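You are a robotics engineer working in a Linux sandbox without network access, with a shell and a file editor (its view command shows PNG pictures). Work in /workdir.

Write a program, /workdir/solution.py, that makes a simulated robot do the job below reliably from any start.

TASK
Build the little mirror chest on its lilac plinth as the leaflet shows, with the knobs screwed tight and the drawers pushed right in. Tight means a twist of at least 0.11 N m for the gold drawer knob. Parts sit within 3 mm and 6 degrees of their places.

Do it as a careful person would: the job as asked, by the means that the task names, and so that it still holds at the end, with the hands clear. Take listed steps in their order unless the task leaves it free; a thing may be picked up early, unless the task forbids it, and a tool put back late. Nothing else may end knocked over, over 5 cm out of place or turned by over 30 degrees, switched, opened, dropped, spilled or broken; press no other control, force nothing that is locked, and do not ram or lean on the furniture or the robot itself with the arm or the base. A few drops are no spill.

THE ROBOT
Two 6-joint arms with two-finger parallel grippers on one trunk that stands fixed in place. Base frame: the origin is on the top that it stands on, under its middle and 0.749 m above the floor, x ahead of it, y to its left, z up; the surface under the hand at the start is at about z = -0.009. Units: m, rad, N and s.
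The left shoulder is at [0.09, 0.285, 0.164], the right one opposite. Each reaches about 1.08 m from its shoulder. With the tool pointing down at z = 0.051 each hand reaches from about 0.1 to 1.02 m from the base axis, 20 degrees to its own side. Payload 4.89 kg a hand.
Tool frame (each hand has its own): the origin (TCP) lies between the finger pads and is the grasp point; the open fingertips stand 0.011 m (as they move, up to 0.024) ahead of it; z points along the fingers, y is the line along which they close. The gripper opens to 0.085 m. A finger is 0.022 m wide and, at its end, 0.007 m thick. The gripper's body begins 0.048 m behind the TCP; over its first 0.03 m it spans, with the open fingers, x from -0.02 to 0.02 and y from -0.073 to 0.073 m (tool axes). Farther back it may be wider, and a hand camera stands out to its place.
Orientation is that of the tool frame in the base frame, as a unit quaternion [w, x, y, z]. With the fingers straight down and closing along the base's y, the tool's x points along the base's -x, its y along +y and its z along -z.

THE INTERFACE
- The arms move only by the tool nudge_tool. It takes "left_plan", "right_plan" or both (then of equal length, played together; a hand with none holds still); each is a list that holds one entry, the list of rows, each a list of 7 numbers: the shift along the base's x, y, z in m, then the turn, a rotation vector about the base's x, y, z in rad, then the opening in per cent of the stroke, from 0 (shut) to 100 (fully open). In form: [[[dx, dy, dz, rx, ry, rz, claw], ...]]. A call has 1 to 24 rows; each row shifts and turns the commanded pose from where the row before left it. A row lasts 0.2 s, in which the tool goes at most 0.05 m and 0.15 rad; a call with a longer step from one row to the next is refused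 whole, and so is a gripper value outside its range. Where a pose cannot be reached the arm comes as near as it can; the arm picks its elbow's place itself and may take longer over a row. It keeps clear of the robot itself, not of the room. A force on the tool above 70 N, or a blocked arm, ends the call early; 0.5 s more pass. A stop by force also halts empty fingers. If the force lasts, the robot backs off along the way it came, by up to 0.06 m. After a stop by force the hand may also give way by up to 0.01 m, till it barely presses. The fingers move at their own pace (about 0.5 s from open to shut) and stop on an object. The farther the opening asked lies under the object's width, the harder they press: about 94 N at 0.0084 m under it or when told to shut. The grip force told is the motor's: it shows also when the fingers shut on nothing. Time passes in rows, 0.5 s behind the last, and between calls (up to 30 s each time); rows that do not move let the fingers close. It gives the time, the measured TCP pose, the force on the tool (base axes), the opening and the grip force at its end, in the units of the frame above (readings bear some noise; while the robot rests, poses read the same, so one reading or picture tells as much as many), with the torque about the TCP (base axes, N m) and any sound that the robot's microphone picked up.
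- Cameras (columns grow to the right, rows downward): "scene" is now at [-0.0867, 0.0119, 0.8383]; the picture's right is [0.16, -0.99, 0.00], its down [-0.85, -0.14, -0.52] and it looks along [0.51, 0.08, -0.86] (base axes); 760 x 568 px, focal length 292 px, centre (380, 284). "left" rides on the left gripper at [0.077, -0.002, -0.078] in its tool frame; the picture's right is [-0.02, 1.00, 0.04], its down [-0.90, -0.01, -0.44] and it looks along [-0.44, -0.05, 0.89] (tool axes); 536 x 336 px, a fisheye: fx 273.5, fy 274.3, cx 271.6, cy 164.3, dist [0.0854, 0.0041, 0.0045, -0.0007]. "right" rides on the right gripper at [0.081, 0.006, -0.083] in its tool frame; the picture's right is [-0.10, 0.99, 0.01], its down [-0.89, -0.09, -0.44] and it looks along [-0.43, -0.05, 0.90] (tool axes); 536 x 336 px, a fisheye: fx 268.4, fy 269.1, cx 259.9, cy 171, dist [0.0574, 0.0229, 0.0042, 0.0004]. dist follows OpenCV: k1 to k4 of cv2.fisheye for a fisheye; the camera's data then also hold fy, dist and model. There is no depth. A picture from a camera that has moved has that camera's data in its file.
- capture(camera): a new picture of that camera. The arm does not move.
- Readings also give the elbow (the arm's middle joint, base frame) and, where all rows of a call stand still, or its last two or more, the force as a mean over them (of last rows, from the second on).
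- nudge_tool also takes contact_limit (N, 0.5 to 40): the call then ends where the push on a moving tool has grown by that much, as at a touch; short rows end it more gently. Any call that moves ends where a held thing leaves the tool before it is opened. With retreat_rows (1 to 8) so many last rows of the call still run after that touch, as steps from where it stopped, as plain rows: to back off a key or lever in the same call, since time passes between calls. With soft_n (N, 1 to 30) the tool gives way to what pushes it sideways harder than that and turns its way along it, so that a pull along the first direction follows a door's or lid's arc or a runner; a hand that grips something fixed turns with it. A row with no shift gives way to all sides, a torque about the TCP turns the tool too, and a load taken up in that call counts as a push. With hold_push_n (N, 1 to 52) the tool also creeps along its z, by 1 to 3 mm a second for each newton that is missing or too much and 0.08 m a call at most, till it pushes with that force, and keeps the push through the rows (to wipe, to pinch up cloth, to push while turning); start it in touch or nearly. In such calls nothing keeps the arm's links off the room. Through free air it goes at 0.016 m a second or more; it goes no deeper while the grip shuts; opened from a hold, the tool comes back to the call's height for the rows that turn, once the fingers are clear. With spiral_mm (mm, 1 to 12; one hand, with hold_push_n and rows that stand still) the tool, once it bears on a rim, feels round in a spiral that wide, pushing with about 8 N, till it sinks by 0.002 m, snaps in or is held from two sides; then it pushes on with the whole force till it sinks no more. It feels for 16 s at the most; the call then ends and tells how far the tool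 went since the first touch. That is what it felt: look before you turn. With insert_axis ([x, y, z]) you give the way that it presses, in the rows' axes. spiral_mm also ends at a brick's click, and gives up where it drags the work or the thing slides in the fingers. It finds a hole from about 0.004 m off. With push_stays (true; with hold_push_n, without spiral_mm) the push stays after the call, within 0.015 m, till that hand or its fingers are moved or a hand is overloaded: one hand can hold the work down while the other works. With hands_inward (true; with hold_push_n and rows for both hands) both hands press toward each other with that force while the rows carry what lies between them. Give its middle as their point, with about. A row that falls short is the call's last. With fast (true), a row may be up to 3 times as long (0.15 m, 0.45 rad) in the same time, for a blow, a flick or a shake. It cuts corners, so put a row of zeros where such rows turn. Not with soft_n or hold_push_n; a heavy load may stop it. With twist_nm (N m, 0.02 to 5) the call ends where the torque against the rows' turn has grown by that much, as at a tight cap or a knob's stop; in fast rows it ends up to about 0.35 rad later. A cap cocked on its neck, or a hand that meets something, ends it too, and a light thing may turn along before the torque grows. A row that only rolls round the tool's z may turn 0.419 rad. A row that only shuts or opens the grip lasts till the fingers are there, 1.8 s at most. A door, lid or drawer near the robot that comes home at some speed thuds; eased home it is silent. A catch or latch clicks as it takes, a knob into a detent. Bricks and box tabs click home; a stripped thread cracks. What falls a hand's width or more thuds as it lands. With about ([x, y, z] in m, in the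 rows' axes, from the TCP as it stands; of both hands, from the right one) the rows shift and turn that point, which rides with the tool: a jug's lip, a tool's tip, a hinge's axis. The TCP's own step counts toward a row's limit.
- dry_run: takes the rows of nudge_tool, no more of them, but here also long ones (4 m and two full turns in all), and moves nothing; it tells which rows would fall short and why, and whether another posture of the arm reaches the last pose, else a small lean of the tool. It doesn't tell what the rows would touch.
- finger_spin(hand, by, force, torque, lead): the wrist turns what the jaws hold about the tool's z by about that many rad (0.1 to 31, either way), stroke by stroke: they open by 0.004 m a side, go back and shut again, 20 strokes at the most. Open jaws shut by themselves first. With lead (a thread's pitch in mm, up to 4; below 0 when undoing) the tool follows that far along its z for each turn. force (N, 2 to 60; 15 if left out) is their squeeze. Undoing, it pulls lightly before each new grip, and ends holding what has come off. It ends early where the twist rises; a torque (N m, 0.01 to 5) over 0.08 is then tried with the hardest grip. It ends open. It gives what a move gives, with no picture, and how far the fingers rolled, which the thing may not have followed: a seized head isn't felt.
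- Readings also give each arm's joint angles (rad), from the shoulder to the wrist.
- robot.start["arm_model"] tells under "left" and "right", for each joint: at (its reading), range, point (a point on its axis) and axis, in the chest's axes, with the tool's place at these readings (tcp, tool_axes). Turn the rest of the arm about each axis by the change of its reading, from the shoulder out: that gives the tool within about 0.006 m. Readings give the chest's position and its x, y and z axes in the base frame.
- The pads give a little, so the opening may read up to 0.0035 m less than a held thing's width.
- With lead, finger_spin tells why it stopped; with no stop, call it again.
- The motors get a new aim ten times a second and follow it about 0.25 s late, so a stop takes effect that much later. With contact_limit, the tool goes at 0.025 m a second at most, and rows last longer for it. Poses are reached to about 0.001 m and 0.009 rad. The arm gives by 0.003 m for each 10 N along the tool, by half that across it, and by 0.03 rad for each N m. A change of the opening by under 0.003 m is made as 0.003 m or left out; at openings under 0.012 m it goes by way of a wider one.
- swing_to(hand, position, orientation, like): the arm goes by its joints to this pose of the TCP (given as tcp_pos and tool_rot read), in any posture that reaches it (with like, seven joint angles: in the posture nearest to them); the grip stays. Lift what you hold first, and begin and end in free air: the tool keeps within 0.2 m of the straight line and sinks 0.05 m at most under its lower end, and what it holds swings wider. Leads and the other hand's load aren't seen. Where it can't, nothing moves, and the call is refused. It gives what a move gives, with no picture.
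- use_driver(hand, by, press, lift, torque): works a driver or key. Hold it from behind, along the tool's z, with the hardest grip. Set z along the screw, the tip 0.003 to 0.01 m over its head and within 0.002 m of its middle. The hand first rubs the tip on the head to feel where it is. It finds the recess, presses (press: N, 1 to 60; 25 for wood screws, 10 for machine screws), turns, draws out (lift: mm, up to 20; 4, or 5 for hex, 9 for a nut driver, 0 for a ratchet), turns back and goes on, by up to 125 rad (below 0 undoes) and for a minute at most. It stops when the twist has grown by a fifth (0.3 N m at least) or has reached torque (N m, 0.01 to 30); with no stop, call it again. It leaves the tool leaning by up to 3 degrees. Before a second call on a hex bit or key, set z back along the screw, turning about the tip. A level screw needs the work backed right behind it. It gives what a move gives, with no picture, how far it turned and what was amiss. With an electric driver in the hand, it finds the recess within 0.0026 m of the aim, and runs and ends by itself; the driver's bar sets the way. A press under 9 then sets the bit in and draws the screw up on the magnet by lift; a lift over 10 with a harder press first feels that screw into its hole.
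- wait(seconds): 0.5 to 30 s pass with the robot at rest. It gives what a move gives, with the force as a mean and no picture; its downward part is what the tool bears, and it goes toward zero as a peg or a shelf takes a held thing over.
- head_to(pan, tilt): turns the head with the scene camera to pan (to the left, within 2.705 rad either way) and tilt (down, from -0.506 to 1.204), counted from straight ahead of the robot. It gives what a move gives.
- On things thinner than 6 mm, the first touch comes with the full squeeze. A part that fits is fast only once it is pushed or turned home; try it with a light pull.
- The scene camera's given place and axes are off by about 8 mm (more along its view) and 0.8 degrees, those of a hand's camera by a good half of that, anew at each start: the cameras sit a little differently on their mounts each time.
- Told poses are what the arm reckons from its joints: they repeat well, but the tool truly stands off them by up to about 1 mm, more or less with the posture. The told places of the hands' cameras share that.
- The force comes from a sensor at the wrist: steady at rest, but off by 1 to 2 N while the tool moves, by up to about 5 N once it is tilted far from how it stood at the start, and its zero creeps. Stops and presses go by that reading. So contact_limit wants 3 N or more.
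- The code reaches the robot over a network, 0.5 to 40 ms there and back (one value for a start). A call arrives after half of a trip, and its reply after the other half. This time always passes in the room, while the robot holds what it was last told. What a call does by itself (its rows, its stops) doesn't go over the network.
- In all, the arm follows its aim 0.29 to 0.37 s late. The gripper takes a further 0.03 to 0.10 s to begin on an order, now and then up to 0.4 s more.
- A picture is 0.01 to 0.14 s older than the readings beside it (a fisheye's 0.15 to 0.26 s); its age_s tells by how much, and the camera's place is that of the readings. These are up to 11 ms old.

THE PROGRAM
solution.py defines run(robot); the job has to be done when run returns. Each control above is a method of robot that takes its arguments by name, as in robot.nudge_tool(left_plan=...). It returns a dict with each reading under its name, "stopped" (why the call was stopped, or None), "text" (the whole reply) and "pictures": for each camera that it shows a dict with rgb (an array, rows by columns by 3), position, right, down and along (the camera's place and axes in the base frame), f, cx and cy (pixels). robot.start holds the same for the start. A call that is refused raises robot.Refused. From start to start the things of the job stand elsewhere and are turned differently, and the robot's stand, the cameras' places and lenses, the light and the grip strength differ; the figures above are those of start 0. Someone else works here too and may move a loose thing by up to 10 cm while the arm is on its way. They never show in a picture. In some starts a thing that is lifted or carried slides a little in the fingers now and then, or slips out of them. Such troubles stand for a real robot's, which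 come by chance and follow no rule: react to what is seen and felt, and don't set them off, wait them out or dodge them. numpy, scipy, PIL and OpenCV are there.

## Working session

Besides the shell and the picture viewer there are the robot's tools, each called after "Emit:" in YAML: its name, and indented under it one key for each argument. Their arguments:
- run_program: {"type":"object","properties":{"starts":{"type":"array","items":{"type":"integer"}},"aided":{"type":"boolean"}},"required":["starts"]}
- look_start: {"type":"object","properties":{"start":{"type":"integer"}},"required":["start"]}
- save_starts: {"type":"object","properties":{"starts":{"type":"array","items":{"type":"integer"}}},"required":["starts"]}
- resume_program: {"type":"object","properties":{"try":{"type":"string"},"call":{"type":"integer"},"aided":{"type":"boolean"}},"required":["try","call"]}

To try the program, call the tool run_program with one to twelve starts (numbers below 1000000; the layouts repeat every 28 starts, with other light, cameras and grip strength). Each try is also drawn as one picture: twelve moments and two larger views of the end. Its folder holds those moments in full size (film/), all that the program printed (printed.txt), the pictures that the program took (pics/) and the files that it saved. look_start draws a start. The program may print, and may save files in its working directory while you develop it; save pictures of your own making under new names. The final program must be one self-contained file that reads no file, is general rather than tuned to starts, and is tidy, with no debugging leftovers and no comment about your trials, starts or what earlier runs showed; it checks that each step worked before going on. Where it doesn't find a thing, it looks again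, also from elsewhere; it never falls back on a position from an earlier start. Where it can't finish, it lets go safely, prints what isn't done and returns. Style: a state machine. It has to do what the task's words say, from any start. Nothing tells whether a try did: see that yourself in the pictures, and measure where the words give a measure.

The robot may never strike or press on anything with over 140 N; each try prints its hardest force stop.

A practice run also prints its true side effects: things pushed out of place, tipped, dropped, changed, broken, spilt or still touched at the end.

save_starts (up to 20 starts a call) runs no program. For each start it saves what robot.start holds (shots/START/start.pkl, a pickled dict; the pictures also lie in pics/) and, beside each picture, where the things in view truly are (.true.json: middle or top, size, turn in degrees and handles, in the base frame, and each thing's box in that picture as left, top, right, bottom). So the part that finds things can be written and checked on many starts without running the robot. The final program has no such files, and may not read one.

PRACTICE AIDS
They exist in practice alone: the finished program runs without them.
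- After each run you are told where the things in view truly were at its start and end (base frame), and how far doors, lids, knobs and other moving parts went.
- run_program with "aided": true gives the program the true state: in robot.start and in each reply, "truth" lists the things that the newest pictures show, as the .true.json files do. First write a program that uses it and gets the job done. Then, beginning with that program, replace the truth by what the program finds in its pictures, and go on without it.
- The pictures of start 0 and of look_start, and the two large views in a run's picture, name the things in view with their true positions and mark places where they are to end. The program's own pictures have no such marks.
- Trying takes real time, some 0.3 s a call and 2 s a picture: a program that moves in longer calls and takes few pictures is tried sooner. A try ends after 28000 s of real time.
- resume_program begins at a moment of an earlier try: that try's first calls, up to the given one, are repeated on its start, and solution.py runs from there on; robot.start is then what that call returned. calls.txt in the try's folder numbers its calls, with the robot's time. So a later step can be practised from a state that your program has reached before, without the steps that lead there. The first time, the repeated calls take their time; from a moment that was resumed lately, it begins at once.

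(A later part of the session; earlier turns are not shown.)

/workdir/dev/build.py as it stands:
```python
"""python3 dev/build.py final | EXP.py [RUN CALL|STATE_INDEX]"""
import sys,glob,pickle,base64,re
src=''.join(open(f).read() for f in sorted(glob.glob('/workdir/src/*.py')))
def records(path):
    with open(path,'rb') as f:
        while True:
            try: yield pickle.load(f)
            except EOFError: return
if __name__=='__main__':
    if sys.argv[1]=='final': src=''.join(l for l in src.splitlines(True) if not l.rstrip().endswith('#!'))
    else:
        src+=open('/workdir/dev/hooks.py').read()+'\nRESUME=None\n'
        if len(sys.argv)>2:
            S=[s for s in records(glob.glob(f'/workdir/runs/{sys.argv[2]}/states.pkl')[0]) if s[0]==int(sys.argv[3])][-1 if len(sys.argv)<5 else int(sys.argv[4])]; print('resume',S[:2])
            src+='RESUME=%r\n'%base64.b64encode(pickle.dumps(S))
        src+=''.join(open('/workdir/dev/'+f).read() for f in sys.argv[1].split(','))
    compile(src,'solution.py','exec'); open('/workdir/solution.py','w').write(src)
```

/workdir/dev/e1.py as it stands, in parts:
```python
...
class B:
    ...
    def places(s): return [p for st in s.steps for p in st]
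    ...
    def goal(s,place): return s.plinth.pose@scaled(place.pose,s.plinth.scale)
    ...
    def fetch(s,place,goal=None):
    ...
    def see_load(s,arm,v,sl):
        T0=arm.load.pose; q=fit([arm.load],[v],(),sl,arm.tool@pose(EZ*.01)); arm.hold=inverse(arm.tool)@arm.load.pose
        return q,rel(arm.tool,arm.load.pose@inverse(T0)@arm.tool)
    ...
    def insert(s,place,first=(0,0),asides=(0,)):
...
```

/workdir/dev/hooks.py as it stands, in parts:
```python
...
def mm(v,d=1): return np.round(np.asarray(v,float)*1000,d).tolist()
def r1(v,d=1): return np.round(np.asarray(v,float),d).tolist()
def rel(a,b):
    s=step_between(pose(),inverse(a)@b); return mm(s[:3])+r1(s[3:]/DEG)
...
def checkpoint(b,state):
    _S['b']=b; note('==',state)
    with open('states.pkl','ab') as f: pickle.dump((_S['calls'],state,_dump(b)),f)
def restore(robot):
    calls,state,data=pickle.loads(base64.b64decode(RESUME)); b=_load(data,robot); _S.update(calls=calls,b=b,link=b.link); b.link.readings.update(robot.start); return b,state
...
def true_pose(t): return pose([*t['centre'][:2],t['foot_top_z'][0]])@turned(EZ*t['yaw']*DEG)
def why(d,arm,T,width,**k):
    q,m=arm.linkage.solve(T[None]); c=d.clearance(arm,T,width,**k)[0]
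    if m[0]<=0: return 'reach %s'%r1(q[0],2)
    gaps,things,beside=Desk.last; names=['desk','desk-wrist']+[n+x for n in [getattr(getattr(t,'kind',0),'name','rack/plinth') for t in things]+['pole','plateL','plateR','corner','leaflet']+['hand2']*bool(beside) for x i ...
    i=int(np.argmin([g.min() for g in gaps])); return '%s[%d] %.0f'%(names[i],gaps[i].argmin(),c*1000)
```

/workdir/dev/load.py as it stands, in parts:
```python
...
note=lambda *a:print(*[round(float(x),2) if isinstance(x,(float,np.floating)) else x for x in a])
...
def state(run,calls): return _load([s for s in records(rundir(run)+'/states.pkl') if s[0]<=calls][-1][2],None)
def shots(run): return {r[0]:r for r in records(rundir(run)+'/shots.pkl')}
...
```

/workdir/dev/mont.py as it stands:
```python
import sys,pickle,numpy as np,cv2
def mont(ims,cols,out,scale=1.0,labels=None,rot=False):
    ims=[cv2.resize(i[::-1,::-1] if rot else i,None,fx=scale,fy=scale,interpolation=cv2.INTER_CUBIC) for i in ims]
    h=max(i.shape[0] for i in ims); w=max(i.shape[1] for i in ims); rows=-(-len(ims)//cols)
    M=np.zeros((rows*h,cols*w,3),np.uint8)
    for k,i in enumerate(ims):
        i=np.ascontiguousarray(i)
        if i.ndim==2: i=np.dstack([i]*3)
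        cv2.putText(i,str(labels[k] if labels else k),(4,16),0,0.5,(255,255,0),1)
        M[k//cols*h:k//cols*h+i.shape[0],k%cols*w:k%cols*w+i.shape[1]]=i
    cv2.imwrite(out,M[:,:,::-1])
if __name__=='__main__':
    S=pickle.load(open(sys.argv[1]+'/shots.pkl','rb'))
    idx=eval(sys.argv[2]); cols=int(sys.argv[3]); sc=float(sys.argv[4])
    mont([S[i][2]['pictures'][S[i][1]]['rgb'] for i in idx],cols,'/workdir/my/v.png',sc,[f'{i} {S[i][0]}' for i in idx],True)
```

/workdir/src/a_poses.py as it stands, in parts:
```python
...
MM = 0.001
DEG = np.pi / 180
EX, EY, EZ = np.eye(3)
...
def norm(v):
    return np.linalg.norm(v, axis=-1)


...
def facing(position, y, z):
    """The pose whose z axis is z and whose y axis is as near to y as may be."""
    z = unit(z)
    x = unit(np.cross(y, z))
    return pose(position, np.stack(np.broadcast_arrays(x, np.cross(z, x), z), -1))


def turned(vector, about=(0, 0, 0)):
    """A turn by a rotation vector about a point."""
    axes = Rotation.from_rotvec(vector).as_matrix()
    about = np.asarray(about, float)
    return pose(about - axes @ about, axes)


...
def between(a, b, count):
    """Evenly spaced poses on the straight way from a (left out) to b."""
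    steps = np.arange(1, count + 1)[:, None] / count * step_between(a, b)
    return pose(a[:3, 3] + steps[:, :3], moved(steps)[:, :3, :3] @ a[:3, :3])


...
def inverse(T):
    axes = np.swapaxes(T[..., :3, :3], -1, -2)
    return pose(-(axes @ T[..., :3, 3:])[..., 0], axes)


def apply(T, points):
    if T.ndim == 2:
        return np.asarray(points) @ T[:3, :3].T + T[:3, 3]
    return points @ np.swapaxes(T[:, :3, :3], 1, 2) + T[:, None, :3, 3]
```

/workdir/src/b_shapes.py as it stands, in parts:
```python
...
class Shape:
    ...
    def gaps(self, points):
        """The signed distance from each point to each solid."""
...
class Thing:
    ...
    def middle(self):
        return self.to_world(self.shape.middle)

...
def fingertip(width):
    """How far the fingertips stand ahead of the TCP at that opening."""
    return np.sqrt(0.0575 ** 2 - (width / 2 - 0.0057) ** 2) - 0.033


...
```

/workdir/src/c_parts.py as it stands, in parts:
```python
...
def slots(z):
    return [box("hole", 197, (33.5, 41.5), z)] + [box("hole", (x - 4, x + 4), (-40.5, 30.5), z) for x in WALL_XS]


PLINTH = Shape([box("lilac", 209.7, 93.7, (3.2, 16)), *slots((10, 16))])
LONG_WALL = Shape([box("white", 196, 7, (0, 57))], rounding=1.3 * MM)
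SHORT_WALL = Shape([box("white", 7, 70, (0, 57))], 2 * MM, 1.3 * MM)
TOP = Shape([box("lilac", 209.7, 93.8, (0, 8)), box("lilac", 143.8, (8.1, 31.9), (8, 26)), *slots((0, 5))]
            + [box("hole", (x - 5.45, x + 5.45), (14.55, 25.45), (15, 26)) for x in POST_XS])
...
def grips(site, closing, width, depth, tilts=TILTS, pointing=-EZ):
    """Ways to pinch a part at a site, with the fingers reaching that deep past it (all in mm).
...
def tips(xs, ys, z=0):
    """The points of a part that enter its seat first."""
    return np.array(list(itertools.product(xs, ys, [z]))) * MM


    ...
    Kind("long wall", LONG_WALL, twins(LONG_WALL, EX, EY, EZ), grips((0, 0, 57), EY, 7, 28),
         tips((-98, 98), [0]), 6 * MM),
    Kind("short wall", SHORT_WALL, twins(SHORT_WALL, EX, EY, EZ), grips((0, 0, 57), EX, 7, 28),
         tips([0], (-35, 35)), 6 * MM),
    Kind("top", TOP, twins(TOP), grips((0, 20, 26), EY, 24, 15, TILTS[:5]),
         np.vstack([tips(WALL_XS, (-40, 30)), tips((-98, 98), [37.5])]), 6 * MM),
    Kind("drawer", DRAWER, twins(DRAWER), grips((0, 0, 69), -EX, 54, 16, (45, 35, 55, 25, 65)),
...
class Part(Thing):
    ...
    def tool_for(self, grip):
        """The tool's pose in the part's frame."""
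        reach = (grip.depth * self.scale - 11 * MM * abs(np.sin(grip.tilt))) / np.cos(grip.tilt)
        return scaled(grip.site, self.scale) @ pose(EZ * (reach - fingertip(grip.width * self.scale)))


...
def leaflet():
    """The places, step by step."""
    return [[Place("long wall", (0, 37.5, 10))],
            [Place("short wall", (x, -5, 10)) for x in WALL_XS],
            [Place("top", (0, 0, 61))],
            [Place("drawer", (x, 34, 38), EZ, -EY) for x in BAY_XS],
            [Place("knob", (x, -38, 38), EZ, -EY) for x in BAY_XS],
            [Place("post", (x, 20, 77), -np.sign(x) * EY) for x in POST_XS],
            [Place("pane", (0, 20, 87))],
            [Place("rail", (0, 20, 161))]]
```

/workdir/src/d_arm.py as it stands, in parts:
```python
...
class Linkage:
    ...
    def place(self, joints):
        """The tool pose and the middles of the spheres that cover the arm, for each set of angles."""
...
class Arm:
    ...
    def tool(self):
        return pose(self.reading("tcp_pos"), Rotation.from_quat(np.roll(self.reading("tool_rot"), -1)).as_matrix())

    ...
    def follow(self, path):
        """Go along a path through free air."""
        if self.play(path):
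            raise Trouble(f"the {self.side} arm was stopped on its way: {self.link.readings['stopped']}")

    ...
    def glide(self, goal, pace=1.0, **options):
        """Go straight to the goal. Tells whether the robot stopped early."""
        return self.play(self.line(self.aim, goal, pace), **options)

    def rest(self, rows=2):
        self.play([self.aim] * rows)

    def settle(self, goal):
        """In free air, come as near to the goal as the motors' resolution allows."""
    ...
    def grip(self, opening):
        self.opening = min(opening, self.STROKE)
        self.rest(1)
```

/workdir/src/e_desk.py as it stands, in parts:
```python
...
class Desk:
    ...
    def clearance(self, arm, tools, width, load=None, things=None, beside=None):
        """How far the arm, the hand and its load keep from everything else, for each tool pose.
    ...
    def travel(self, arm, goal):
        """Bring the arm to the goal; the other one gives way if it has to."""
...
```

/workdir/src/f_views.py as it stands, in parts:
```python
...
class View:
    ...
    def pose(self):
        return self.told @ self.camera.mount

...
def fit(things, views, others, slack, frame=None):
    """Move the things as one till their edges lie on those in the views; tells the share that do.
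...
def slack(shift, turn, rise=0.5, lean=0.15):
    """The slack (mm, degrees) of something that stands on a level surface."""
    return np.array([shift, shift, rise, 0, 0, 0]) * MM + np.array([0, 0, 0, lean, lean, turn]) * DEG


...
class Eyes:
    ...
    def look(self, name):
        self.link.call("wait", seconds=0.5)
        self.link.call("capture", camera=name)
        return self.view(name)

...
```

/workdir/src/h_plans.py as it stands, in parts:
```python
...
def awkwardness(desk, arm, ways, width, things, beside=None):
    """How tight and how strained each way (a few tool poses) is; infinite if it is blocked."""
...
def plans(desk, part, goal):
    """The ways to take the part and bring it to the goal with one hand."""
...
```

```bash
cd /workdir && cat > dev/e2.py <<'EOF'
def tr(b,key):
    P=[t for t in b.link.readings['truth'] if 'plinth' in t['name']]
    F=true_pose(P[0]) if P else b.plinth.pose
    return [(mm(apply(inverse(F),t['centre'])/b.plinth.scale),t['tilt']) for t in b.link.readings['truth'] if key in t['name'] and norm(t['centre']-F[:3,3])<.22]
def drag(b,shift,turn):
    d=b.desk; top=b.places[5].part; M=pose(shift)@turned(EZ*turn,b.plinth.middle); rest=[t for t in d.things if t not in b.chest]
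    c=[(awkwardness(d,a,np.array([[T,T@pose(-EZ*.1),*between(T,M@T,4)]]),.04,rest)[0],i,k) for i,a in enumerate(b.arms) for k,T in enumerate(top.pose@top.tool_for(g) for g in top.kind.grips[:2])]
    _,i,k=min(c); arm=b.arms[i]; T=top.pose@top.tool_for(top.kind.grips[k]); arm.opening=.04
    d.travel(arm,T@pose(-EZ*.1)); arm.settle(T); arm.grip(0); P=b.plinth.pose
    arm.follow([Q@inverse(P)@T for Q in between(P,M@P,24)]); note('drag F',r1(arm.force)); arm.grip(.04); arm.glide(pose(EZ*.12)@arm.aim)
    for t in b.chest: t.pose=M@t.pose
    v=b.eyes.look(arm.side); T0=b.plinth.pose; note('after drag',fit(b.chest,[v],d.things,slack(6,3)),rel(T0,b.plinth.pose),tr(b,'top'))
def drawer(b,place):
    d=b.desk; arm=b.fetch(place); part=arm.load; sc=part.scale
    at=lambda out,up:b.goal(place)@pose((0,up,out))@inverse(arm.hold)
    d.travel(arm,at(.095*sc,.04)); v=b.eyes.look(arm.side); note(' load',*b.see_load(arm,v,np.r_[np.array([6,.7,6])*MM,np.array([1,7,1])*DEG]))
    T0=b.plinth.pose; note(' chest',fit(b.chest,[v],d.things,slack(6,3)),rel(T0,b.plinth.pose))
    arm.settle(at(.088*sc,.002)); v2=b.eyes.look(arm.side); note(' load',*b.see_load(arm,v2,np.r_[np.array([2,.5,2])*MM,np.array([.5,2,.5])*DEG]))
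    T0=b.plinth.pose; note(' chest',fit(b.chest,[v,v2],d.things,slack(1,.5)),rel(T0,b.plinth.pose)); arm.settle(at(.086*sc,.002))
    outs=np.arange(.06,.01,-.001); gaps=d.clearance(arm,np.array([at(o,.002) for o in outs]),arm.part_width+.008); out=outs[np.argmax(gaps<.003)-1]; note(' out',mm(out),mm(gaps[::5]))
    st=arm.glide(at(out,.0015),.1,contact_limit=4); note(' slid',st,r1(arm.force),rel(b.goal(place),part.pose))
    arm.grip(arm.part_width+.008); arm.load=None; place.part=part; arm.glide(arm.aim@pose(-EZ*.05),.5)
    v=b.eyes.look(arm.side); T0=part.pose; note(' dropped',fit([part],[v],d.things,slack(3,3,3,1)),rel(b.goal(place),part.pose),tr(b,'floral'))
    arm.opening=.022; G=b.goal(place); out=(inverse(G)@part.pose)[2,3]
    R=(G@inverse(arm.hold))[:3,:3]; tool=lambda o:pose(apply(G,[0,0,.072*sc+o]),R)@pose((np.sign((G[:3,2]@R)[0])*.011,0,-fingertip(.022)))
    arm.glide(tool(out+.03)); arm.settle(tool(out+.004)); f0=arm.force
    for o in (out-.01,.012,.006,.003,.001): 
        if o<out: arm.glide(tool(o),.1,contact_limit=8); arm.rest(); note('  at',mm(o),r1((arm.force-f0)@G[:3,:3],2))
    for o in (0,-.002,-.004): arm.glide(tool(o),.1); arm.rest(); note('  at',mm(o),r1((arm.force-f0)@G[:3,:3],2))
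    arm.glide(tool(.01)); arm.glide(arm.aim@pose(-EZ*.06)); v=b.eyes.look(arm.side); T0=b.plinth.pose; note(' chest',fit([t for t in b.chest if t is not part],[v],d.things,slack(6,3)),rel(T0,b.plinth.pose))
    part.pose=b.goal(place); note(' home',fit([part],[v],d.things,slack(4,3,1,1)),rel(b.goal(place),part.pose),tr(b,'floral'))
EOF
cat > dev/x.py <<'EOF'
def run(robot):
    try:
        b,_=restore(robot); drag(b,(0.0,0.06,0),-75*DEG); checkpoint(b,'dragged')
        for p in b.steps[3]: drawer(b,p); checkpoint(b,'drawer')
    except Exception: note(traceback.format_exc()[-400:]); print('failed')
EOF
cat > /tmp/t.py <<'EOF'
import sys; sys.path.insert(0,'/workdir/dev')
from load import *
for s,c in((3,276),(15,239),(16,272),(23,221)):
    b=state(f'014_start{s}',c); P=b.plinth.pose
    print(s,mm(P[:2,3],0),'front',round(np.degrees(np.arctan2(-P[1,1],-P[0,1]))),[(p.kind.name,mm(p.middle[:2],0)) for p in b.loose])
EOF
python3 /tmp/t.py
```

```text
3 [253.0, 21.0] front 103 [('drawer', [277.0, -154.0]), ('drawer', [110.0, -106.0]), ('drawer', [259.0, -350.0]), ('post', [366.0, -186.0]), ('post', [325.0, -382.0]), ('pane', [345.0, -284.0]), ('rail', [66.0, 176.0]), ('knob', [42.0, -74.0]), ('knob', [179.0, -154.0])]
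15 [371.0, 41.0] front -27 [('drawer', [329.0, -111.0]), ('drawer', [346.0, -252.0]), ('drawer', [245.0, -293.0]), ('post', [453.0, -207.0]), ('post', [452.0, -392.0]), ('pane', [452.0, -300.0]), ('rail', [481.0, -27.0]), ('knob', [222.0, -131.0]), ('knob', [179.0, -118.0])]
16 [320.0, 48.0] front 22 [('drawer', [363.0, -118.0]), ('drawer', [344.0, -281.0]), ('drawer', [334.0, -379.0]), ('post', [405.0, -218.0]), ('post', [455.0, -398.0]), ('pane', [430.0, -308.0]), ('rail', [452.0, 71.0]), ('knob', [108.0, -69.0]), ('knob', [327.0, -199.0])]
23 [295.0, 47.0] front -108 [('drawer', [344.0, -111.0]), ('drawer', [366.0, -272.0]), ('drawer', [233.0, -327.0]), ('post', [423.0, -114.0]), ('post', [465.0, -297.0]), ('pane', [444.0, -206.0]), ('rail', [429.0, 11.0]), ('knob', [325.0, -179.0]), ('knob', [206.0, -193.0])]
```

```bash
cd /workdir && sed -i 's/drag(b,(0.0,0.06,0),-75\*DEG)/drag(b,(-0.05,0.025,0),-100*DEG)/' dev/x.py && python3 dev/build.py e1.py,e2.py,x.py 014_start3 276
```

```text
resume (276, 'drawers')
```

Emit:
resume_program:
  try: "014_start3"
  call: 276
  aided: true

```text
start 3: the program ran to its end; ended at 382 s after 11 calls; force stops 0; side effects: none; picture: runs/015_start3/film.png
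truly, at the start (base frame, m): lilac chest plinth middle [0.251, 0.021, 0.003], turned -167.0 degrees; short chest wall middle [0.243, 0.382, 0.029], turned 80.0 degrees; short chest wall middle [0.234, 0.325, 0.029], turned 80.0 degrees; short chest wall middle [0.224, 0.269, 0.029], turned 80.0 degrees; short chest wall middle [0.215, 0.213, 0.029], turned 80.0 degrees; long chest wall middle [0.311, 0.283, 0.029], turned 80.0 degrees; lilac chest top middle [0.474, 0.303, 0.009], turned 15.0 degrees; floral chest drawer middle [0.277, -0.154, 0.036], turned -102.0 degrees; floral chest drawer middle [0.11, -0.106, 0.036], turned 100.0 degrees; floral chest drawer middle [0.259, -0.35, 0.036], turned 79.0 degrees; grooved mirror post middle [0.366, -0.184, 0.047], turned 73.0 degrees; grooved mirror post middle [0.324, -0.384, 0.047], turned -9.0 degrees; acrylic mirror pane middle [0.345, -0.284, 0.037], turned 78.0 degrees; lilac heart rail middle [0.066, 0.176, 0.017], turned 61.0 degrees; gold drawer knob middle [0.042, -0.074, 0.005], turned -84.0 degrees; gold drawer knob middle [0.179, -0.154, 0.005], turned 160.0 degrees
truly, at the end (base frame, m): lilac chest plinth middle [0.251, 0.023, 0.003], turned -167.0 degrees; short chest wall middle [0.154, 0.005, 0.034], turned 13.0 degrees; short chest wall middle [0.281, 0.035, 0.034], turned -167.0 degrees; short chest wall middle [0.343, 0.05, 0.034], turned -167.0 degrees; long chest wall middle [0.259, -0.015, 0.034], turned 13.0 degrees; lilac chest top middle [0.206, 0.047, 0.076], turned 93.0 degrees; floral chest drawer middle [0.277, -0.154, 0.036], turned -102.0 degrees; floral chest drawer middle [0.11, -0.106, 0.036], turned 100.0 degrees; floral chest drawer middle [0.259, -0.35, 0.036], turned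 79.0 degrees; grooved mirror post middle [0.366, -0.184, 0.047], turned 73.0 degrees; grooved mirror post middle [0.324, -0.384, 0.047], turned -9.0 degrees; acrylic mirror pane middle [0.345, -0.284, 0.037], turned 78.0 degrees; lilac heart rail middle [0.066, 0.176, 0.017], turned 61.0 degrees; gold drawer knob middle [0.042, -0.074, 0.005], turned -84.0 degrees; gold drawer knob middle [0.179, -0.154, 0.005], turned 160.0 degrees; gold drawer knob middle [0.147, -0.245, 0.005], turned -95.0 degrees
failed
```

```bash
cd /workdir && cat runs/015_start3/log.txt | cut -c1-250; tail -12 runs/015_start3/calls.txt | cut -c1-200; ls runs/015_start3 runs/015_start3/film
```

```text
  378 #283 drag F [2.1, -1.8, 7.2]
  382 #287 after drag 0.22 [-3.5, -1.6, 0.0, -0.0, -0.0, -0.5] [([38.5, -33.5, 81.1], 9)]
  382 #287 == dragged
  382 #287  checkpoint(b,'drawer')
                         ~~~~~~^^^^^
  File "solution.py", line 1383, in drawer
    d=b.desk; arm=b.fetch(place); part=arm.load; sc=part.scale
                  ~~~~~~~^^^^^^^
  File "solution.py", line 1302, in fetch
    plan=min((p for part in s.loose if part.kind is place.kind for p in plans(d,part,goal)),key=lambda p:p.cost)
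ValueError: min() iterable argument is empty

276 358.1 s capture
277 363.8 s nudge_tool
278 368.5 s nudge_tool
279 369.9 s nudge_tool
280 370.9 s nudge_tool
281 372.0 s nudge_tool
282 373.0 s nudge_tool
283 378.5 s nudge_tool
284 379.9 s nudge_tool
285 381.2 s nudge_tool
286 382.2 s wait
287 382.2 s capture
runs/015_start3:
calls.txt
film
film.png
log.txt
pics
printed.txt
shots.pkl
solution.py
states.pkl

runs/015_start3/film:
00_0s.png
01_23s.png
02_41s.png
03_69s.png
04_91s.png
05_114s.png
06_135s.png
07_176s.png
08_208s.png
09_258s.png
10_305s.png
11_382s.png
```

View /workdir/runs/015_start3/film.png

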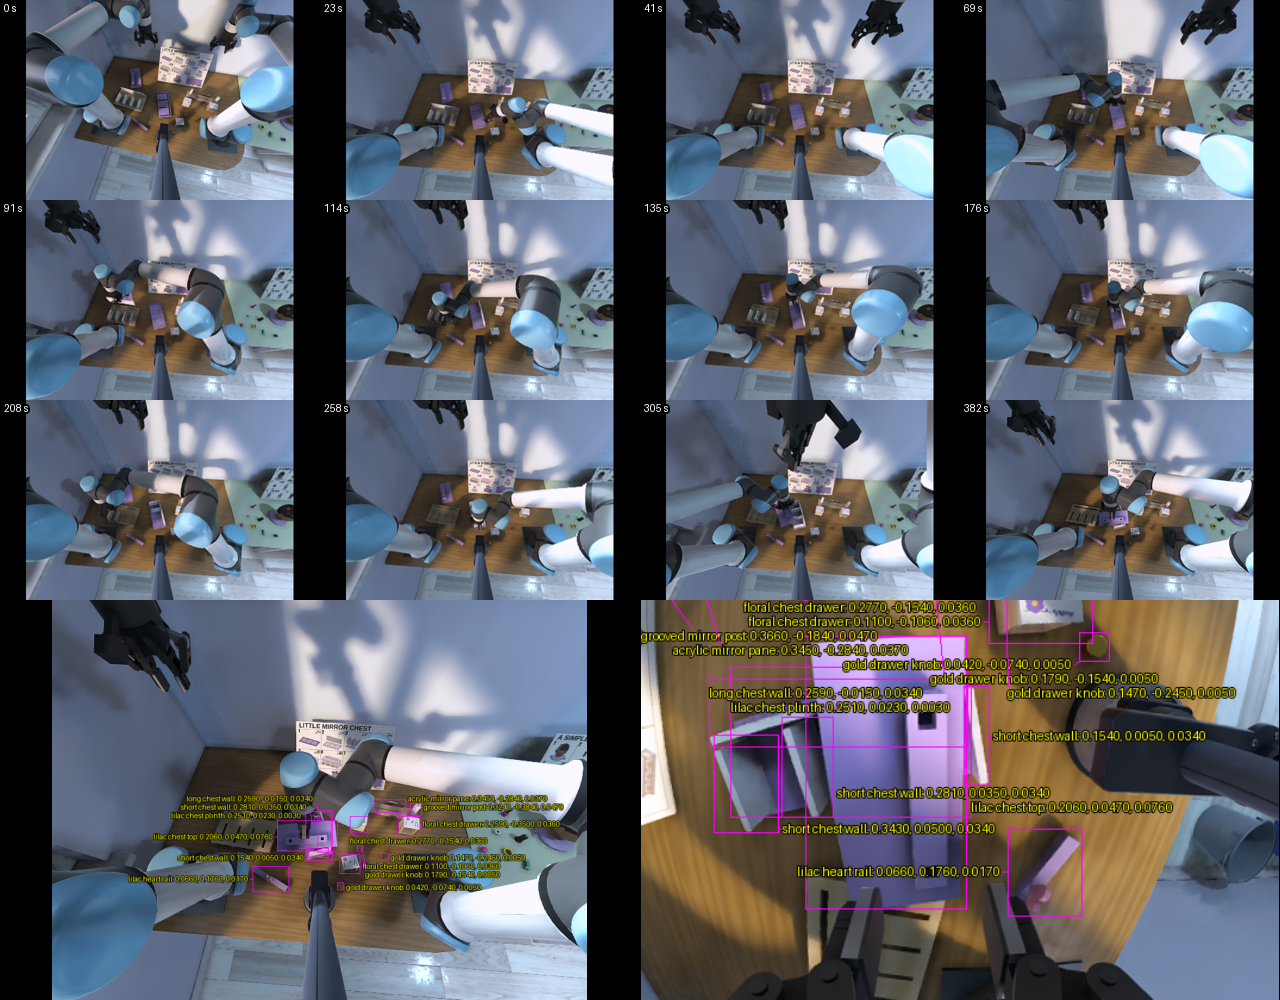

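```bash
cd /workdir && cat > /tmp/t.py <<'EOF'
import sys; sys.path.insert(0,'/workdir/dev')
from load import *
for s in (3,15,16,23):
    S=shots(f'014_start{s}'); n=max(S); T=S[n][2]['truth']; P=[t for r in S.values() for t in r[2]['truth'] if 'plinth' in t['name']]; sc=P[0]['size'][0]/.21; z0=P[-1]['foot_top_z'][0]
    print(s,sc,[(t['name'][:14],r1((np.array(t['foot_top_z'])-z0)/sc*1000),t['tilt']) for t in T if 'top' in t['name'] or 'wall' in t['name']])
    print(sorted(set((*p['centre'][:2],p['yaw']) for p in P)))
EOF
python3 /tmp/t.py; ls my | head -80
```

```text
3 1.0 [('short chest wa', [9.0, 66.0], 0), ('short chest wa', [9.0, 66.0], 0), ('short chest wa', [9.0, 66.0], 0), ('short chest wa', [9.0, 66.0], 0), ('long chest wal', [9.0, 66.0], 0), ('lilac chest to', [62.0, 88.0], 0)]
[(0.251, 0.02, -167.0), (0.251, 0.021, -167.0), (0.251, 0.022, -167.0), (0.252, 0.024, -167.0)]
15 0.9238095238095239 [('short chest wa', [8.7, 66.0], 0), ('short chest wa', [8.7, 66.0], 0), ('short chest wa', [8.7, 66.0], 0), ('short chest wa', [8.7, 66.0], 0), ('long chest wal', [8.7, 66.0], 0), ('lilac chest to', [61.7, 87.7], 0)]
[(0.365, 0.043, 63.0), (0.366, 0.043, 63.0), (0.37, 0.041, 63.0)]
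16 0.9333333333333335 [('short chest wa', [8.6, 65.4], 0), ('short chest wa', [8.6, 65.4], 0), ('short chest wa', [8.6, 65.4], 0), ('short chest wa', [8.6, 65.4], 0), ('long chest wal', [8.6, 65.4], 0), ('lilac chest to', [62.1, 87.9], 0)]
[(0.321, 0.048, 112.0), (0.322, 0.046, 109.0), (0.322, 0.047, 111.0), (0.323, 0.046, 109.0), (0.323, 0.047, 111.0)]
23 0.9380952380952382 [('short chest wa', [8.5, 66.1], 0), ('short chest wa', [8.5, 66.1], 0), ('short chest wa', [8.5, 66.1], 0), ('short chest wa', [8.5, 66.1], 0), ('long chest wal', [8.5, 66.1], 0), ('lilac chest to', [61.8, 88.5], 0)]
[(0.295, 0.047, -19.0), (0.295, 0.048, -19.0), (0.295, 0.048, -18.0)]
cal013_10.pkl
cal013_15.pkl
cal013_16.pkl
cal013_22.pkl
cal013_25.pkl
cal013_3.pkl
cal2.pkl
cal23.pkl
cal2b.pkl
cal2c.pkl
m0.png
m1.png
m2.png
sets.pkl
v.png
```

```bash
cd /workdir
python3 - <<'EOF'
import re
p='/workdir/src/c_parts.py'; s=open(p).read()
s=s.replace('*slots((10, 16))','*slots((9, 16))').replace('*slots((0, 5))','*slots((0, 4))')
s=s.replace('tips((-98, 98), [0]), 6 * MM','tips((-98, 98), [0]), 7 * MM').replace('tips([0], (-35, 35)), 6 * MM','tips([0], (-35, 35)), 7 * MM').replace('tips((-98, 98), [37.5])]), 6 * MM','tips((-98, 98), [37.5])]), 4 * MM')
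s=s.replace('(0, 37.5, 10)','(0, 37.5, 9)').replace('(x, -5, 10)','(x, -5, 9)').replace('(0, 0, 61)','(0, 0, 62)').replace('(x, 20, 77)','(x, 20, 78)').replace('(0, 20, 87)','(0, 20, 88)').replace('(0, 20, 161)','(0, 20, 162)')
open(p,'w').write(s)
EOF
cat > dev/x.py <<'EOF'
def run(robot):
    try:
        b,_=restore(robot); d=b.desk; arm=b.arms[0]; P=b.plinth; arm.opening=0
        R=arm.tool[:3,:3]; R=facing((0,0,0),P.pose[:3,1]*np.sign(R[:,1]@P.pose[:3,1]),-EZ)[:3,:3]
        at=lambda x,y,z: pose(P.at(x,y,z)[:3,3]+EZ*fingertip(0),R)
        d.travel(arm,at(0,-100,30)); arm.settle(at(0,-80,5)); f0=arm.force
        R0=P.pose[:3,:3]
        for y in range(-72,20,6):
            arm.glide(at(0,y,5),.06); arm.rest(); note(y,r1((arm.force-f0)@R0,2),rel(arm.aim,arm.tool)[:3])
            if norm(arm.force-f0)>25: break
        arm.glide(at(0,y-20,5)); arm.glide(at(0,y-20,150)); b.eyes.look(arm.side); note([(t['centre'],t['yaw']) for t in b.link.readings['truth'] if 'plinth' in t['name']],tr(b,'top'))
    except Exception: note(traceback.format_exc()[-400:]); print('failed')
EOF
python3 dev/build.py e1.py,e2.py,x.py 014_start3 276
```

```text
resume (276, 'drawers')
```

Emit:
resume_program:
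  try: "014_start3"
  call: 276
  aided: true

```text
start 3: the program ran to its end; ended at 403 s after 39 calls; force stops 0; side effects: none; picture: runs/016_start3/film.png
truly, at the start (base frame, m): lilac chest plinth middle [0.251, 0.021, 0.003], turned -167.0 degrees; short chest wall middle [0.243, 0.382, 0.029], turned 80.0 degrees; short chest wall middle [0.234, 0.325, 0.029], turned 80.0 degrees; short chest wall middle [0.224, 0.269, 0.029], turned 80.0 degrees; short chest wall middle [0.215, 0.213, 0.029], turned 80.0 degrees; long chest wall middle [0.311, 0.283, 0.029], turned 80.0 degrees; lilac chest top middle [0.474, 0.303, 0.009], turned 15.0 degrees; floral chest drawer middle [0.277, -0.154, 0.036], turned -102.0 degrees; floral chest drawer middle [0.11, -0.106, 0.036], turned 100.0 degrees; floral chest drawer middle [0.259, -0.35, 0.036], turned 79.0 degrees; grooved mirror post middle [0.366, -0.184, 0.047], turned 73.0 degrees; grooved mirror post middle [0.324, -0.384, 0.047], turned -9.0 degrees; acrylic mirror pane middle [0.345, -0.284, 0.037], turned 78.0 degrees; lilac heart rail middle [0.066, 0.176, 0.017], turned 61.0 degrees; gold drawer knob middle [0.042, -0.074, 0.005], turned -84.0 degrees; gold drawer knob middle [0.179, -0.154, 0.005], turned 160.0 degrees
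truly, at the end (base frame, m): lilac chest plinth middle [0.27, -0.052, 0.003], turned -166.0 degrees; short chest wall middle [0.176, -0.071, 0.034], turned 14.0 degrees; short chest wall middle [0.238, -0.055, 0.034], turned -166.0 degrees; short chest wall middle [0.3, -0.039, 0.034], turned -165.0 degrees; short chest wall middle [0.362, -0.023, 0.034], turned -166.0 degrees; lilac chest top middle [0.279, -0.088, 0.076], turned -169.0 degrees; floral chest drawer middle [0.275, -0.167, 0.041], turned -102.0 degrees; floral chest drawer middle [0.11, -0.106, 0.036], turned 100.0 degrees; floral chest drawer middle [0.259, -0.35, 0.036], turned 79.0 degrees; grooved mirror post middle [0.366, -0.184, 0.047], turned 73.0 degrees; grooved mirror post middle [0.324, -0.384, 0.047], turned -9.0 degrees; acrylic mirror pane middle [0.345, -0.284, 0.037], turned 78.0 degrees; lilac heart rail middle [0.066, 0.176, 0.017], turned 61.0 degrees; gold drawer knob middle [0.042, -0.074, 0.005], turned -84.0 degrees; gold drawer knob middle [0.179, -0.154, 0.005], turned 160.0 degrees; gold drawer knob middle [0.147, -0.245, 0.005], turned -95.0 degrees
```

```bash
cd /workdir && cat $(ls -d runs/* | tail -1)/log.txt | cut -c1-250
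```

```text
  365 #281 -72 [0.3, -0.48, 0.8] [-0.3, -0.4, -0.2]
  367 #283 -66 [0.46, -1.54, 2.1] [0.4, 0.1, 0.1]
  370 #285 -60 [0.28, -5.81, 4.21] [0.2, -1.7, -0.6]
  372 #287 -54 [0.53, -6.48, 5.91] [0.1, -1.5, -1.4]
  374 #289 -48 [1.22, -5.31, 5.11] [0.6, -1.7, -0.6]
  376 #291 -42 [0.53, -6.48, 5.31] [0.4, -1.7, -1.1]
  379 #293 -36 [0.84, -6.04, 6.11] [0.7, -2.2, -1.2]
  381 #295 -30 [1.0, -4.04, 0.81] [0.5, -0.8, -0.1]
  383 #297 -24 [0.57, -2.8, 1.11] [0.8, -1.6, -0.1]
  386 #299 -18 [0.66, -0.67, -0.4] [1.2, -0.7, 0.3]
  388 #301 -12 [0.97, -3.72, 0.51] [1.6, -1.6, -0.3]
  390 #303 -6 [-0.03, -3.18, 1.11] [1.3, -1.3, 0.3]
  392 #305 0 [1.13, -3.45, 0.41] [2.0, -1.7, 0.2]
  395 #307 6 [0.76, -2.44, 0.1] [1.6, -1.6, -0.1]
  397 #309 12 [-0.3, -4.34, 2.11] [2.5, -2.3, 0.0]
  399 #311 18 [0.38, -3.17, 0.21] [2.1, -2.4, -0.1]
  402 #315 [([0.27, -0.052, 0.003], -166.0)] [([-0.0, 37.1, 81.1], 0)]
```

```bash
cd /workdir
cat > dev/x.py <<'EOF'
def run(robot):
    try:
        b,_=restore(robot)
        for p,q in zip(b.places,[p for st in leaflet() for p in st]): p.pose=q.pose
        for p in b.steps[3]: drawer(b,p); checkpoint(b,'drawer')
    except Exception: note(traceback.format_exc()[-400:]); print('failed')
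EOF
python3 dev/build.py e1.py,e2.py,x.py 014_start23 221
cat > /tmp/t.py <<'EOF'
import sys; sys.path.insert(0,'/workdir/dev')
from load import *
b=state('014_start23',221); d=b.desk
for pl in b.steps[3]:
    print([[(p.arm.side[0],round(p.grip.tilt/DEG),round(float(p.cost),1)) for p in sorted(plans(d,part,b.goal(pl)),key=lambda p:p.cost)[:3]] for part in b.loose if part.kind.name=='drawer'])
EOF
python3 /tmp/t.py
```

```text
resume (221, 'drawers')
[[], [], []]
[[], [], []]
[[], [], []]
```

```bash
cd /workdir && cat > /tmp/t.py <<'EOF'
import sys; sys.path.insert(0,'/workdir/dev')
from load import *
b=state('014_start23',221); d=b.desk
for part in [p for p in b.loose if p.kind.name=='drawer']:
    print(mm(part.middle,0),'open side',round(np.degrees(np.arctan2(part.pose[1,1],part.pose[0,1]))))
    for arm in b.arms:
        print('  ',arm.side,[(round(g.tilt/DEG),why(d,arm,part.pose@part.tool_for(g),.067)[:28]) for g in part.kind.grips[:4]])
g=part.kind.grips[0]; print(r1(part.tool_for(g),3))
for pl in b.steps[3]:
    for arm in b.arms: print([why(d,arm,b.goal(pl)@pose(EZ*o)@part.tool_for(g),.059)[:20] for g in part.kind.grips[:2] for o in(0,.02,.03)])
EOF
python3 /tmp/t.py
```

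```text
[344.0, -111.0, 36.0] open side 124
   left [(45, 'reach [0.8, 0.48, 2.31, 3.57'), (45, 'top[0] -2'), (35, 'reach [0.82, 0.4, 2.23, 3.24'), (35, 'top[0] 7')]
   right [(45, 'drawer[0] 8'), (45, 'top[0] -2'), (35, 'drawer[0] 8'), (35, 'top[0] 7')]
[366.0, -272.0, 36.0] open side 156
   left [(45, 'drawer[0] 8'), (45, 'drawer[0] 8'), (35, 'drawer[0] 8'), (35, 'drawer[0] 8')]
   right [(45, 'wrist-self[2] 5'), (45, 'wrist-self[2] 5'), (35, 'drawer[0] 8'), (35, 'drawer[0] 8')]
[233.0, -327.0, 36.0] open side -130
   left [(45, 'reach [1.35, 1.22, 0.4, 1.07'), (45, 'reach [1.35, 1.22, 0.4, 1.07'), (35, 'pole-arm[7] -27'), (35, 'pole-arm[7] -27')]
   right [(45, 'reach [-2.22, -1.62, 2.74, 0'), (45, 'reach [-2.22, -1.62, 2.74, 0'), (35, 'reach [-1.79, -1.66, 2.71, 0'), (35, 'reach [-1.79, -1.66, 2.71, 0')]
[[0.0, -1.0, 0.0, 0.0], [-0.707, 0.0, -0.707, 0.008], [0.707, 0.0, -0.707, 0.072], [0.0, 0.0, 0.0, 1.0]]
['short wall[0] -3', 'short wall[0] 2', 'short wall[0] 12', 'short wall[0] -3', 'short wall[0] 2', 'short wall[0] 12']
['short wall[0] -3', 'short wall[0] 2', 'short wall[0] 12', 'short wall[0] -3', 'short wall[0] 2', 'short wall[0] 12']
['short wall[0] -3', 'short wall[0] 2', 'short wall[0] 12', 'short wall[0] -3', 'short wall[0] 2', 'short wall[0] 12']
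['short wall[0] -3', 'short wall[0] 2', 'short wall[0] 12', 'short wall[0] -3', 'short wall[0] 2', 'short wall[0] 12']
['drawer[0] -7', 'drawer[0] -7', 'drawer[0] -4', 'drawer[0] -6', 'drawer[0] -4', 'drawer[0] -4']
['drawer[0] -7', 'drawer[0] -7', 'drawer[0] -4', 'drawer[0] -6', 'drawer[0] -4', 'drawer[0] -4']
```

```bash
cd /workdir && sed -i 's/d=b.desk; arm=b.fetch(place); part=arm.load; sc=part.scale/d=b.desk; arm=b.fetch(place,b.goal(place)@pose(EZ*.028)); part=arm.load; sc=part.scale/' dev/e2.py
cat > /tmp/t.py <<'EOF'
import sys; sys.path.insert(0,'/workdir/dev')
from load import *
for s,c in ((3,276),(15,239),(16,272),(23,221)):
  b=state(f'014_start{s}',c); d=b.desk; print(s)
  for pl in b.steps[3]:
    print([[(p.arm.side[0],round(p.grip.tilt/DEG),round(float(p.cost),1)) for p in sorted(plans(d,part,b.goal(pl)@pose(EZ*.028)),key=lambda p:p.cost)[:2]] for part in b.loose if part.kind.name=='drawer'])
EOF
python3 /tmp/t.py
```

```text
3
[[('r', 45, 3.8), ('r', 25, 6.5)], [('r', 45, 4.6), ('r', 45, 5.1)], []]
[[], [('r', 55, 5.2), ('r', 55, 5.5)], []]
[[], [('r', 55, 5.2), ('r', 55, 5.7)], []]
15
[[], [], []]
[[], [], []]
[[], [], []]
16
[[], [], []]
[[], [], []]
[[('l', 35, 4.6)], [], []]
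23
[[('l', 35, 3.8)], [('l', 45, 3.2), ('l', 45, 3.7)], []]
[[('l', 35, 3.9), ('l', 25, 5.5)], [('l', 45, 4.0), ('l', 45, 4.3)], []]
[[('l', 35, 3.9), ('l', 25, 4.7)], [], []]
```

```bash
cd /workdir && sed -i 's/for p in b.steps\[3\]: drawer/for p in b.steps[3][:0:-1]: drawer/' dev/x.py && python3 dev/build.py e1.py,e2.py,x.py 014_start23 221
```

```text
resume (221, 'drawers')
```

Emit:
resume_program:
  try: "014_start23"
  call: 221
  aided: true

```text
start 23: the program ran to its end; ended at 389 s after 85 calls; force stops 0; side effects: none; picture: runs/017_start23/film.png
truly, at the start (base frame, m): lilac chest plinth middle [0.295, 0.048, 0.005], turned -19.0 degrees; short chest wall middle [0.313, 0.401, 0.029], turned 97.0 degrees; short chest wall middle [0.319, 0.349, 0.029], turned 97.0 degrees; short chest wall middle [0.326, 0.297, 0.029], turned 97.0 degrees; short chest wall middle [0.333, 0.245, 0.029], turned 97.0 degrees; long chest wall middle [0.399, 0.333, 0.029], turned 97.0 degrees; lilac chest top middle [0.562, 0.259, 0.01], turned 71.0 degrees; floral chest drawer middle [0.344, -0.111, 0.035], turned 34.0 degrees; floral chest drawer middle [0.366, -0.272, 0.035], turned 66.0 degrees; floral chest drawer middle [0.233, -0.327, 0.035], turned 140.0 degrees; grooved mirror post middle [0.423, -0.114, 0.045], turned 112.0 degrees; grooved mirror post middle [0.465, -0.297, 0.045], turned 100.0 degrees; acrylic mirror pane middle [0.444, -0.206, 0.036], turned 103.0 degrees; lilac heart rail middle [0.429, 0.011, 0.017], turned -102.0 degrees; gold drawer knob middle [0.325, -0.179, 0.006], turned -101.0 degrees; gold drawer knob middle [0.206, -0.193, 0.006], turned -89.0 degrees
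truly, at the end (base frame, m): lilac chest plinth middle [0.297, 0.052, 0.005], turned -17.0 degrees; short chest wall middle [0.38, 0.021, 0.033], turned -17.0 degrees; short chest wall middle [0.324, 0.039, 0.033], turned 163.0 degrees; short chest wall middle [0.267, 0.056, 0.033], turned 163.0 degrees; short chest wall middle [0.211, 0.073, 0.033], turned 163.0 degrees; lilac chest top middle [0.297, 0.052, 0.068], turned -17.0 degrees; floral chest drawer middle [0.351, 0.029, 0.034], turned -18.0 degrees; floral chest drawer middle [0.296, 0.046, 0.034], turned -17.0 degrees; floral chest drawer middle [0.233, -0.327, 0.035], turned 140.0 degrees; grooved mirror post middle [0.423, -0.114, 0.045], turned 112.0 degrees; grooved mirror post middle [0.465, -0.297, 0.045], turned 100.0 degrees; acrylic mirror pane middle [0.444, -0.206, 0.036], turned 103.0 degrees; lilac heart rail middle [0.429, 0.011, 0.017], turned -102.0 degrees; gold drawer knob middle [0.325, -0.179, 0.006], turned -101.0 degrees; gold drawer knob middle [0.206, -0.193, 0.006], turned -89.0 degrees; gold drawer knob middle [0.363, -0.4, 0.006], turned -140.0 degrees
```

```bash
cd /workdir && cat $(ls -d runs/* | tail -1)/log.txt | cut -c1-250
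```

```text
  286 #221 plan drawer left 3.93 0.67 0.5s
  291 #224  seen 0.76 [-1.2, -0.9, 0.3, -0.2, -0.0, 0.6]
  296 #227  grip 50.8 50.7 [-0.7, 0.2, 5.0]
  302 #231  load 0.8 [0.4, 0.5, 0.0, -0.0, -0.1, -0.0]
  302 #231  chest 0.87 [0.4, -0.0, -0.0, -0.0, -0.0, 0.0]
  307 #236  load 0.76 [-0.1, -0.1, 0.3, 0.0, 0.0, -0.1]
  307 #236  chest 0.78 [-0.2, 0.1, -0.1, -0.0, -0.1, -0.1]
  308 #237  out 22.0 [24.1, 24.1, 24.1, 24.1, 22.0, 17.0, 12.0, 7.0, 2.0, -2.7]
  312 #238  slid False [0.9, -1.1, -3.1] [-0.3, 1.8, 22.3, -0.0, 0.1, 0.2]
  315 #242  dropped 0.73 [-0.4, 0.6, 22.7, 0.1, 0.0, -0.0] [([63.4, -29.8, 38.3], 90)]
  320 #246   at 12.7 [-0.09, 0.8, -0.6]
  322 #248   at 12.0 [-0.06, 1.0, -0.5]
  324 #250   at 6.0 [0.04, 0.5, -0.54]
  326 #252   at 3.0 [0.04, 0.7, -0.54]
  328 #254   at 1.0 [-0.69, 0.5, -0.19]
  330 #256   at 0.0 [-0.31, 0.4, -0.32]
  332 #258   at -2.0 [0.47, 0.7, 0.48]
  334 #260   at -4.0 [-0.19, 1.7, 1.33]
  337 #264  chest 0.85 [0.2, 1.4, 0.0, -0.0, -0.0, 0.8]
  337 #264  home 0.84 [-0.1, 0.0, -0.1, 0.0, -0.4, -0.1] [([63.1, -6.3, 38.3], 90)]
  337 #264 == drawer
  337 #264 plan drawer left 3.14 0.0 0.2s
  343 #267  seen 0.79 [-1.2, -0.5, 0.2, -0.3, 0.1, 0.1]
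  347 #269  grip 50.8 50.7 [-1.7, -0.5, 1.5]
  354 #273  load 0.76 [0.5, 0.1, -0.1, -0.3, 0.0, 0.1]
  354 #273  chest 0.82 [-0.1, 0.3, -0.1, -0.0, 0.0, -0.0]
  357 #277  load 0.75 [0.0, 0.2, -0.5, 0.0, 0.1, 0.0]
  357 #277  chest 0.75 [-0.1, 0.0, 0.0, -0.0, 0.0, 0.0]
  359 #278  out 22.0 [23.8, 23.7, 23.7, 23.7, 21.6, 16.6, 11.6, 6.6, 1.6, -3.1]
  362 #279  slid False [0.5, -1.1, -3.1] [0.8, 2.5, 22.0, 0.2, 0.1, -0.0]
  366 #283  dropped 0.81 [0.4, 1.3, 22.6, -0.0, 0.2, -0.1] [([63.1, -6.3, 38.3], 90), ([0.3, -30.0, 38.3], 90)]
  372 #288   at 12.6 [-0.0, -0.1, -0.0]
  374 #290   at 12.0 [0.22, -0.2, 0.04]
  376 #292   at 6.0 [-0.57, -0.3, 0.18]
  378 #294   at 3.0 [-0.06, 0.2, -0.19]
  380 #296   at 1.0 [-0.57, -0.3, -0.14]
  382 #298   at 0.0 [-0.25, -0.5, -0.13]
  384 #300   at -2.0 [-0.45, -0.2, 0.56]
  386 #302   at -4.0 [-0.01, 0.29, 1.99]
  389 #306  chest 0.81 [0.3, 2.4, -0.0, -0.0, 0.0, 0.2]
  389 #306  home 0.92 [-0.3, -0.0, 0.5, 0.1, 0.6, 0.0] [([62.1, -6.6, 38.3], 90), ([0.8, -6.4, 38.3], 90)]
  389 #306 == drawer
```

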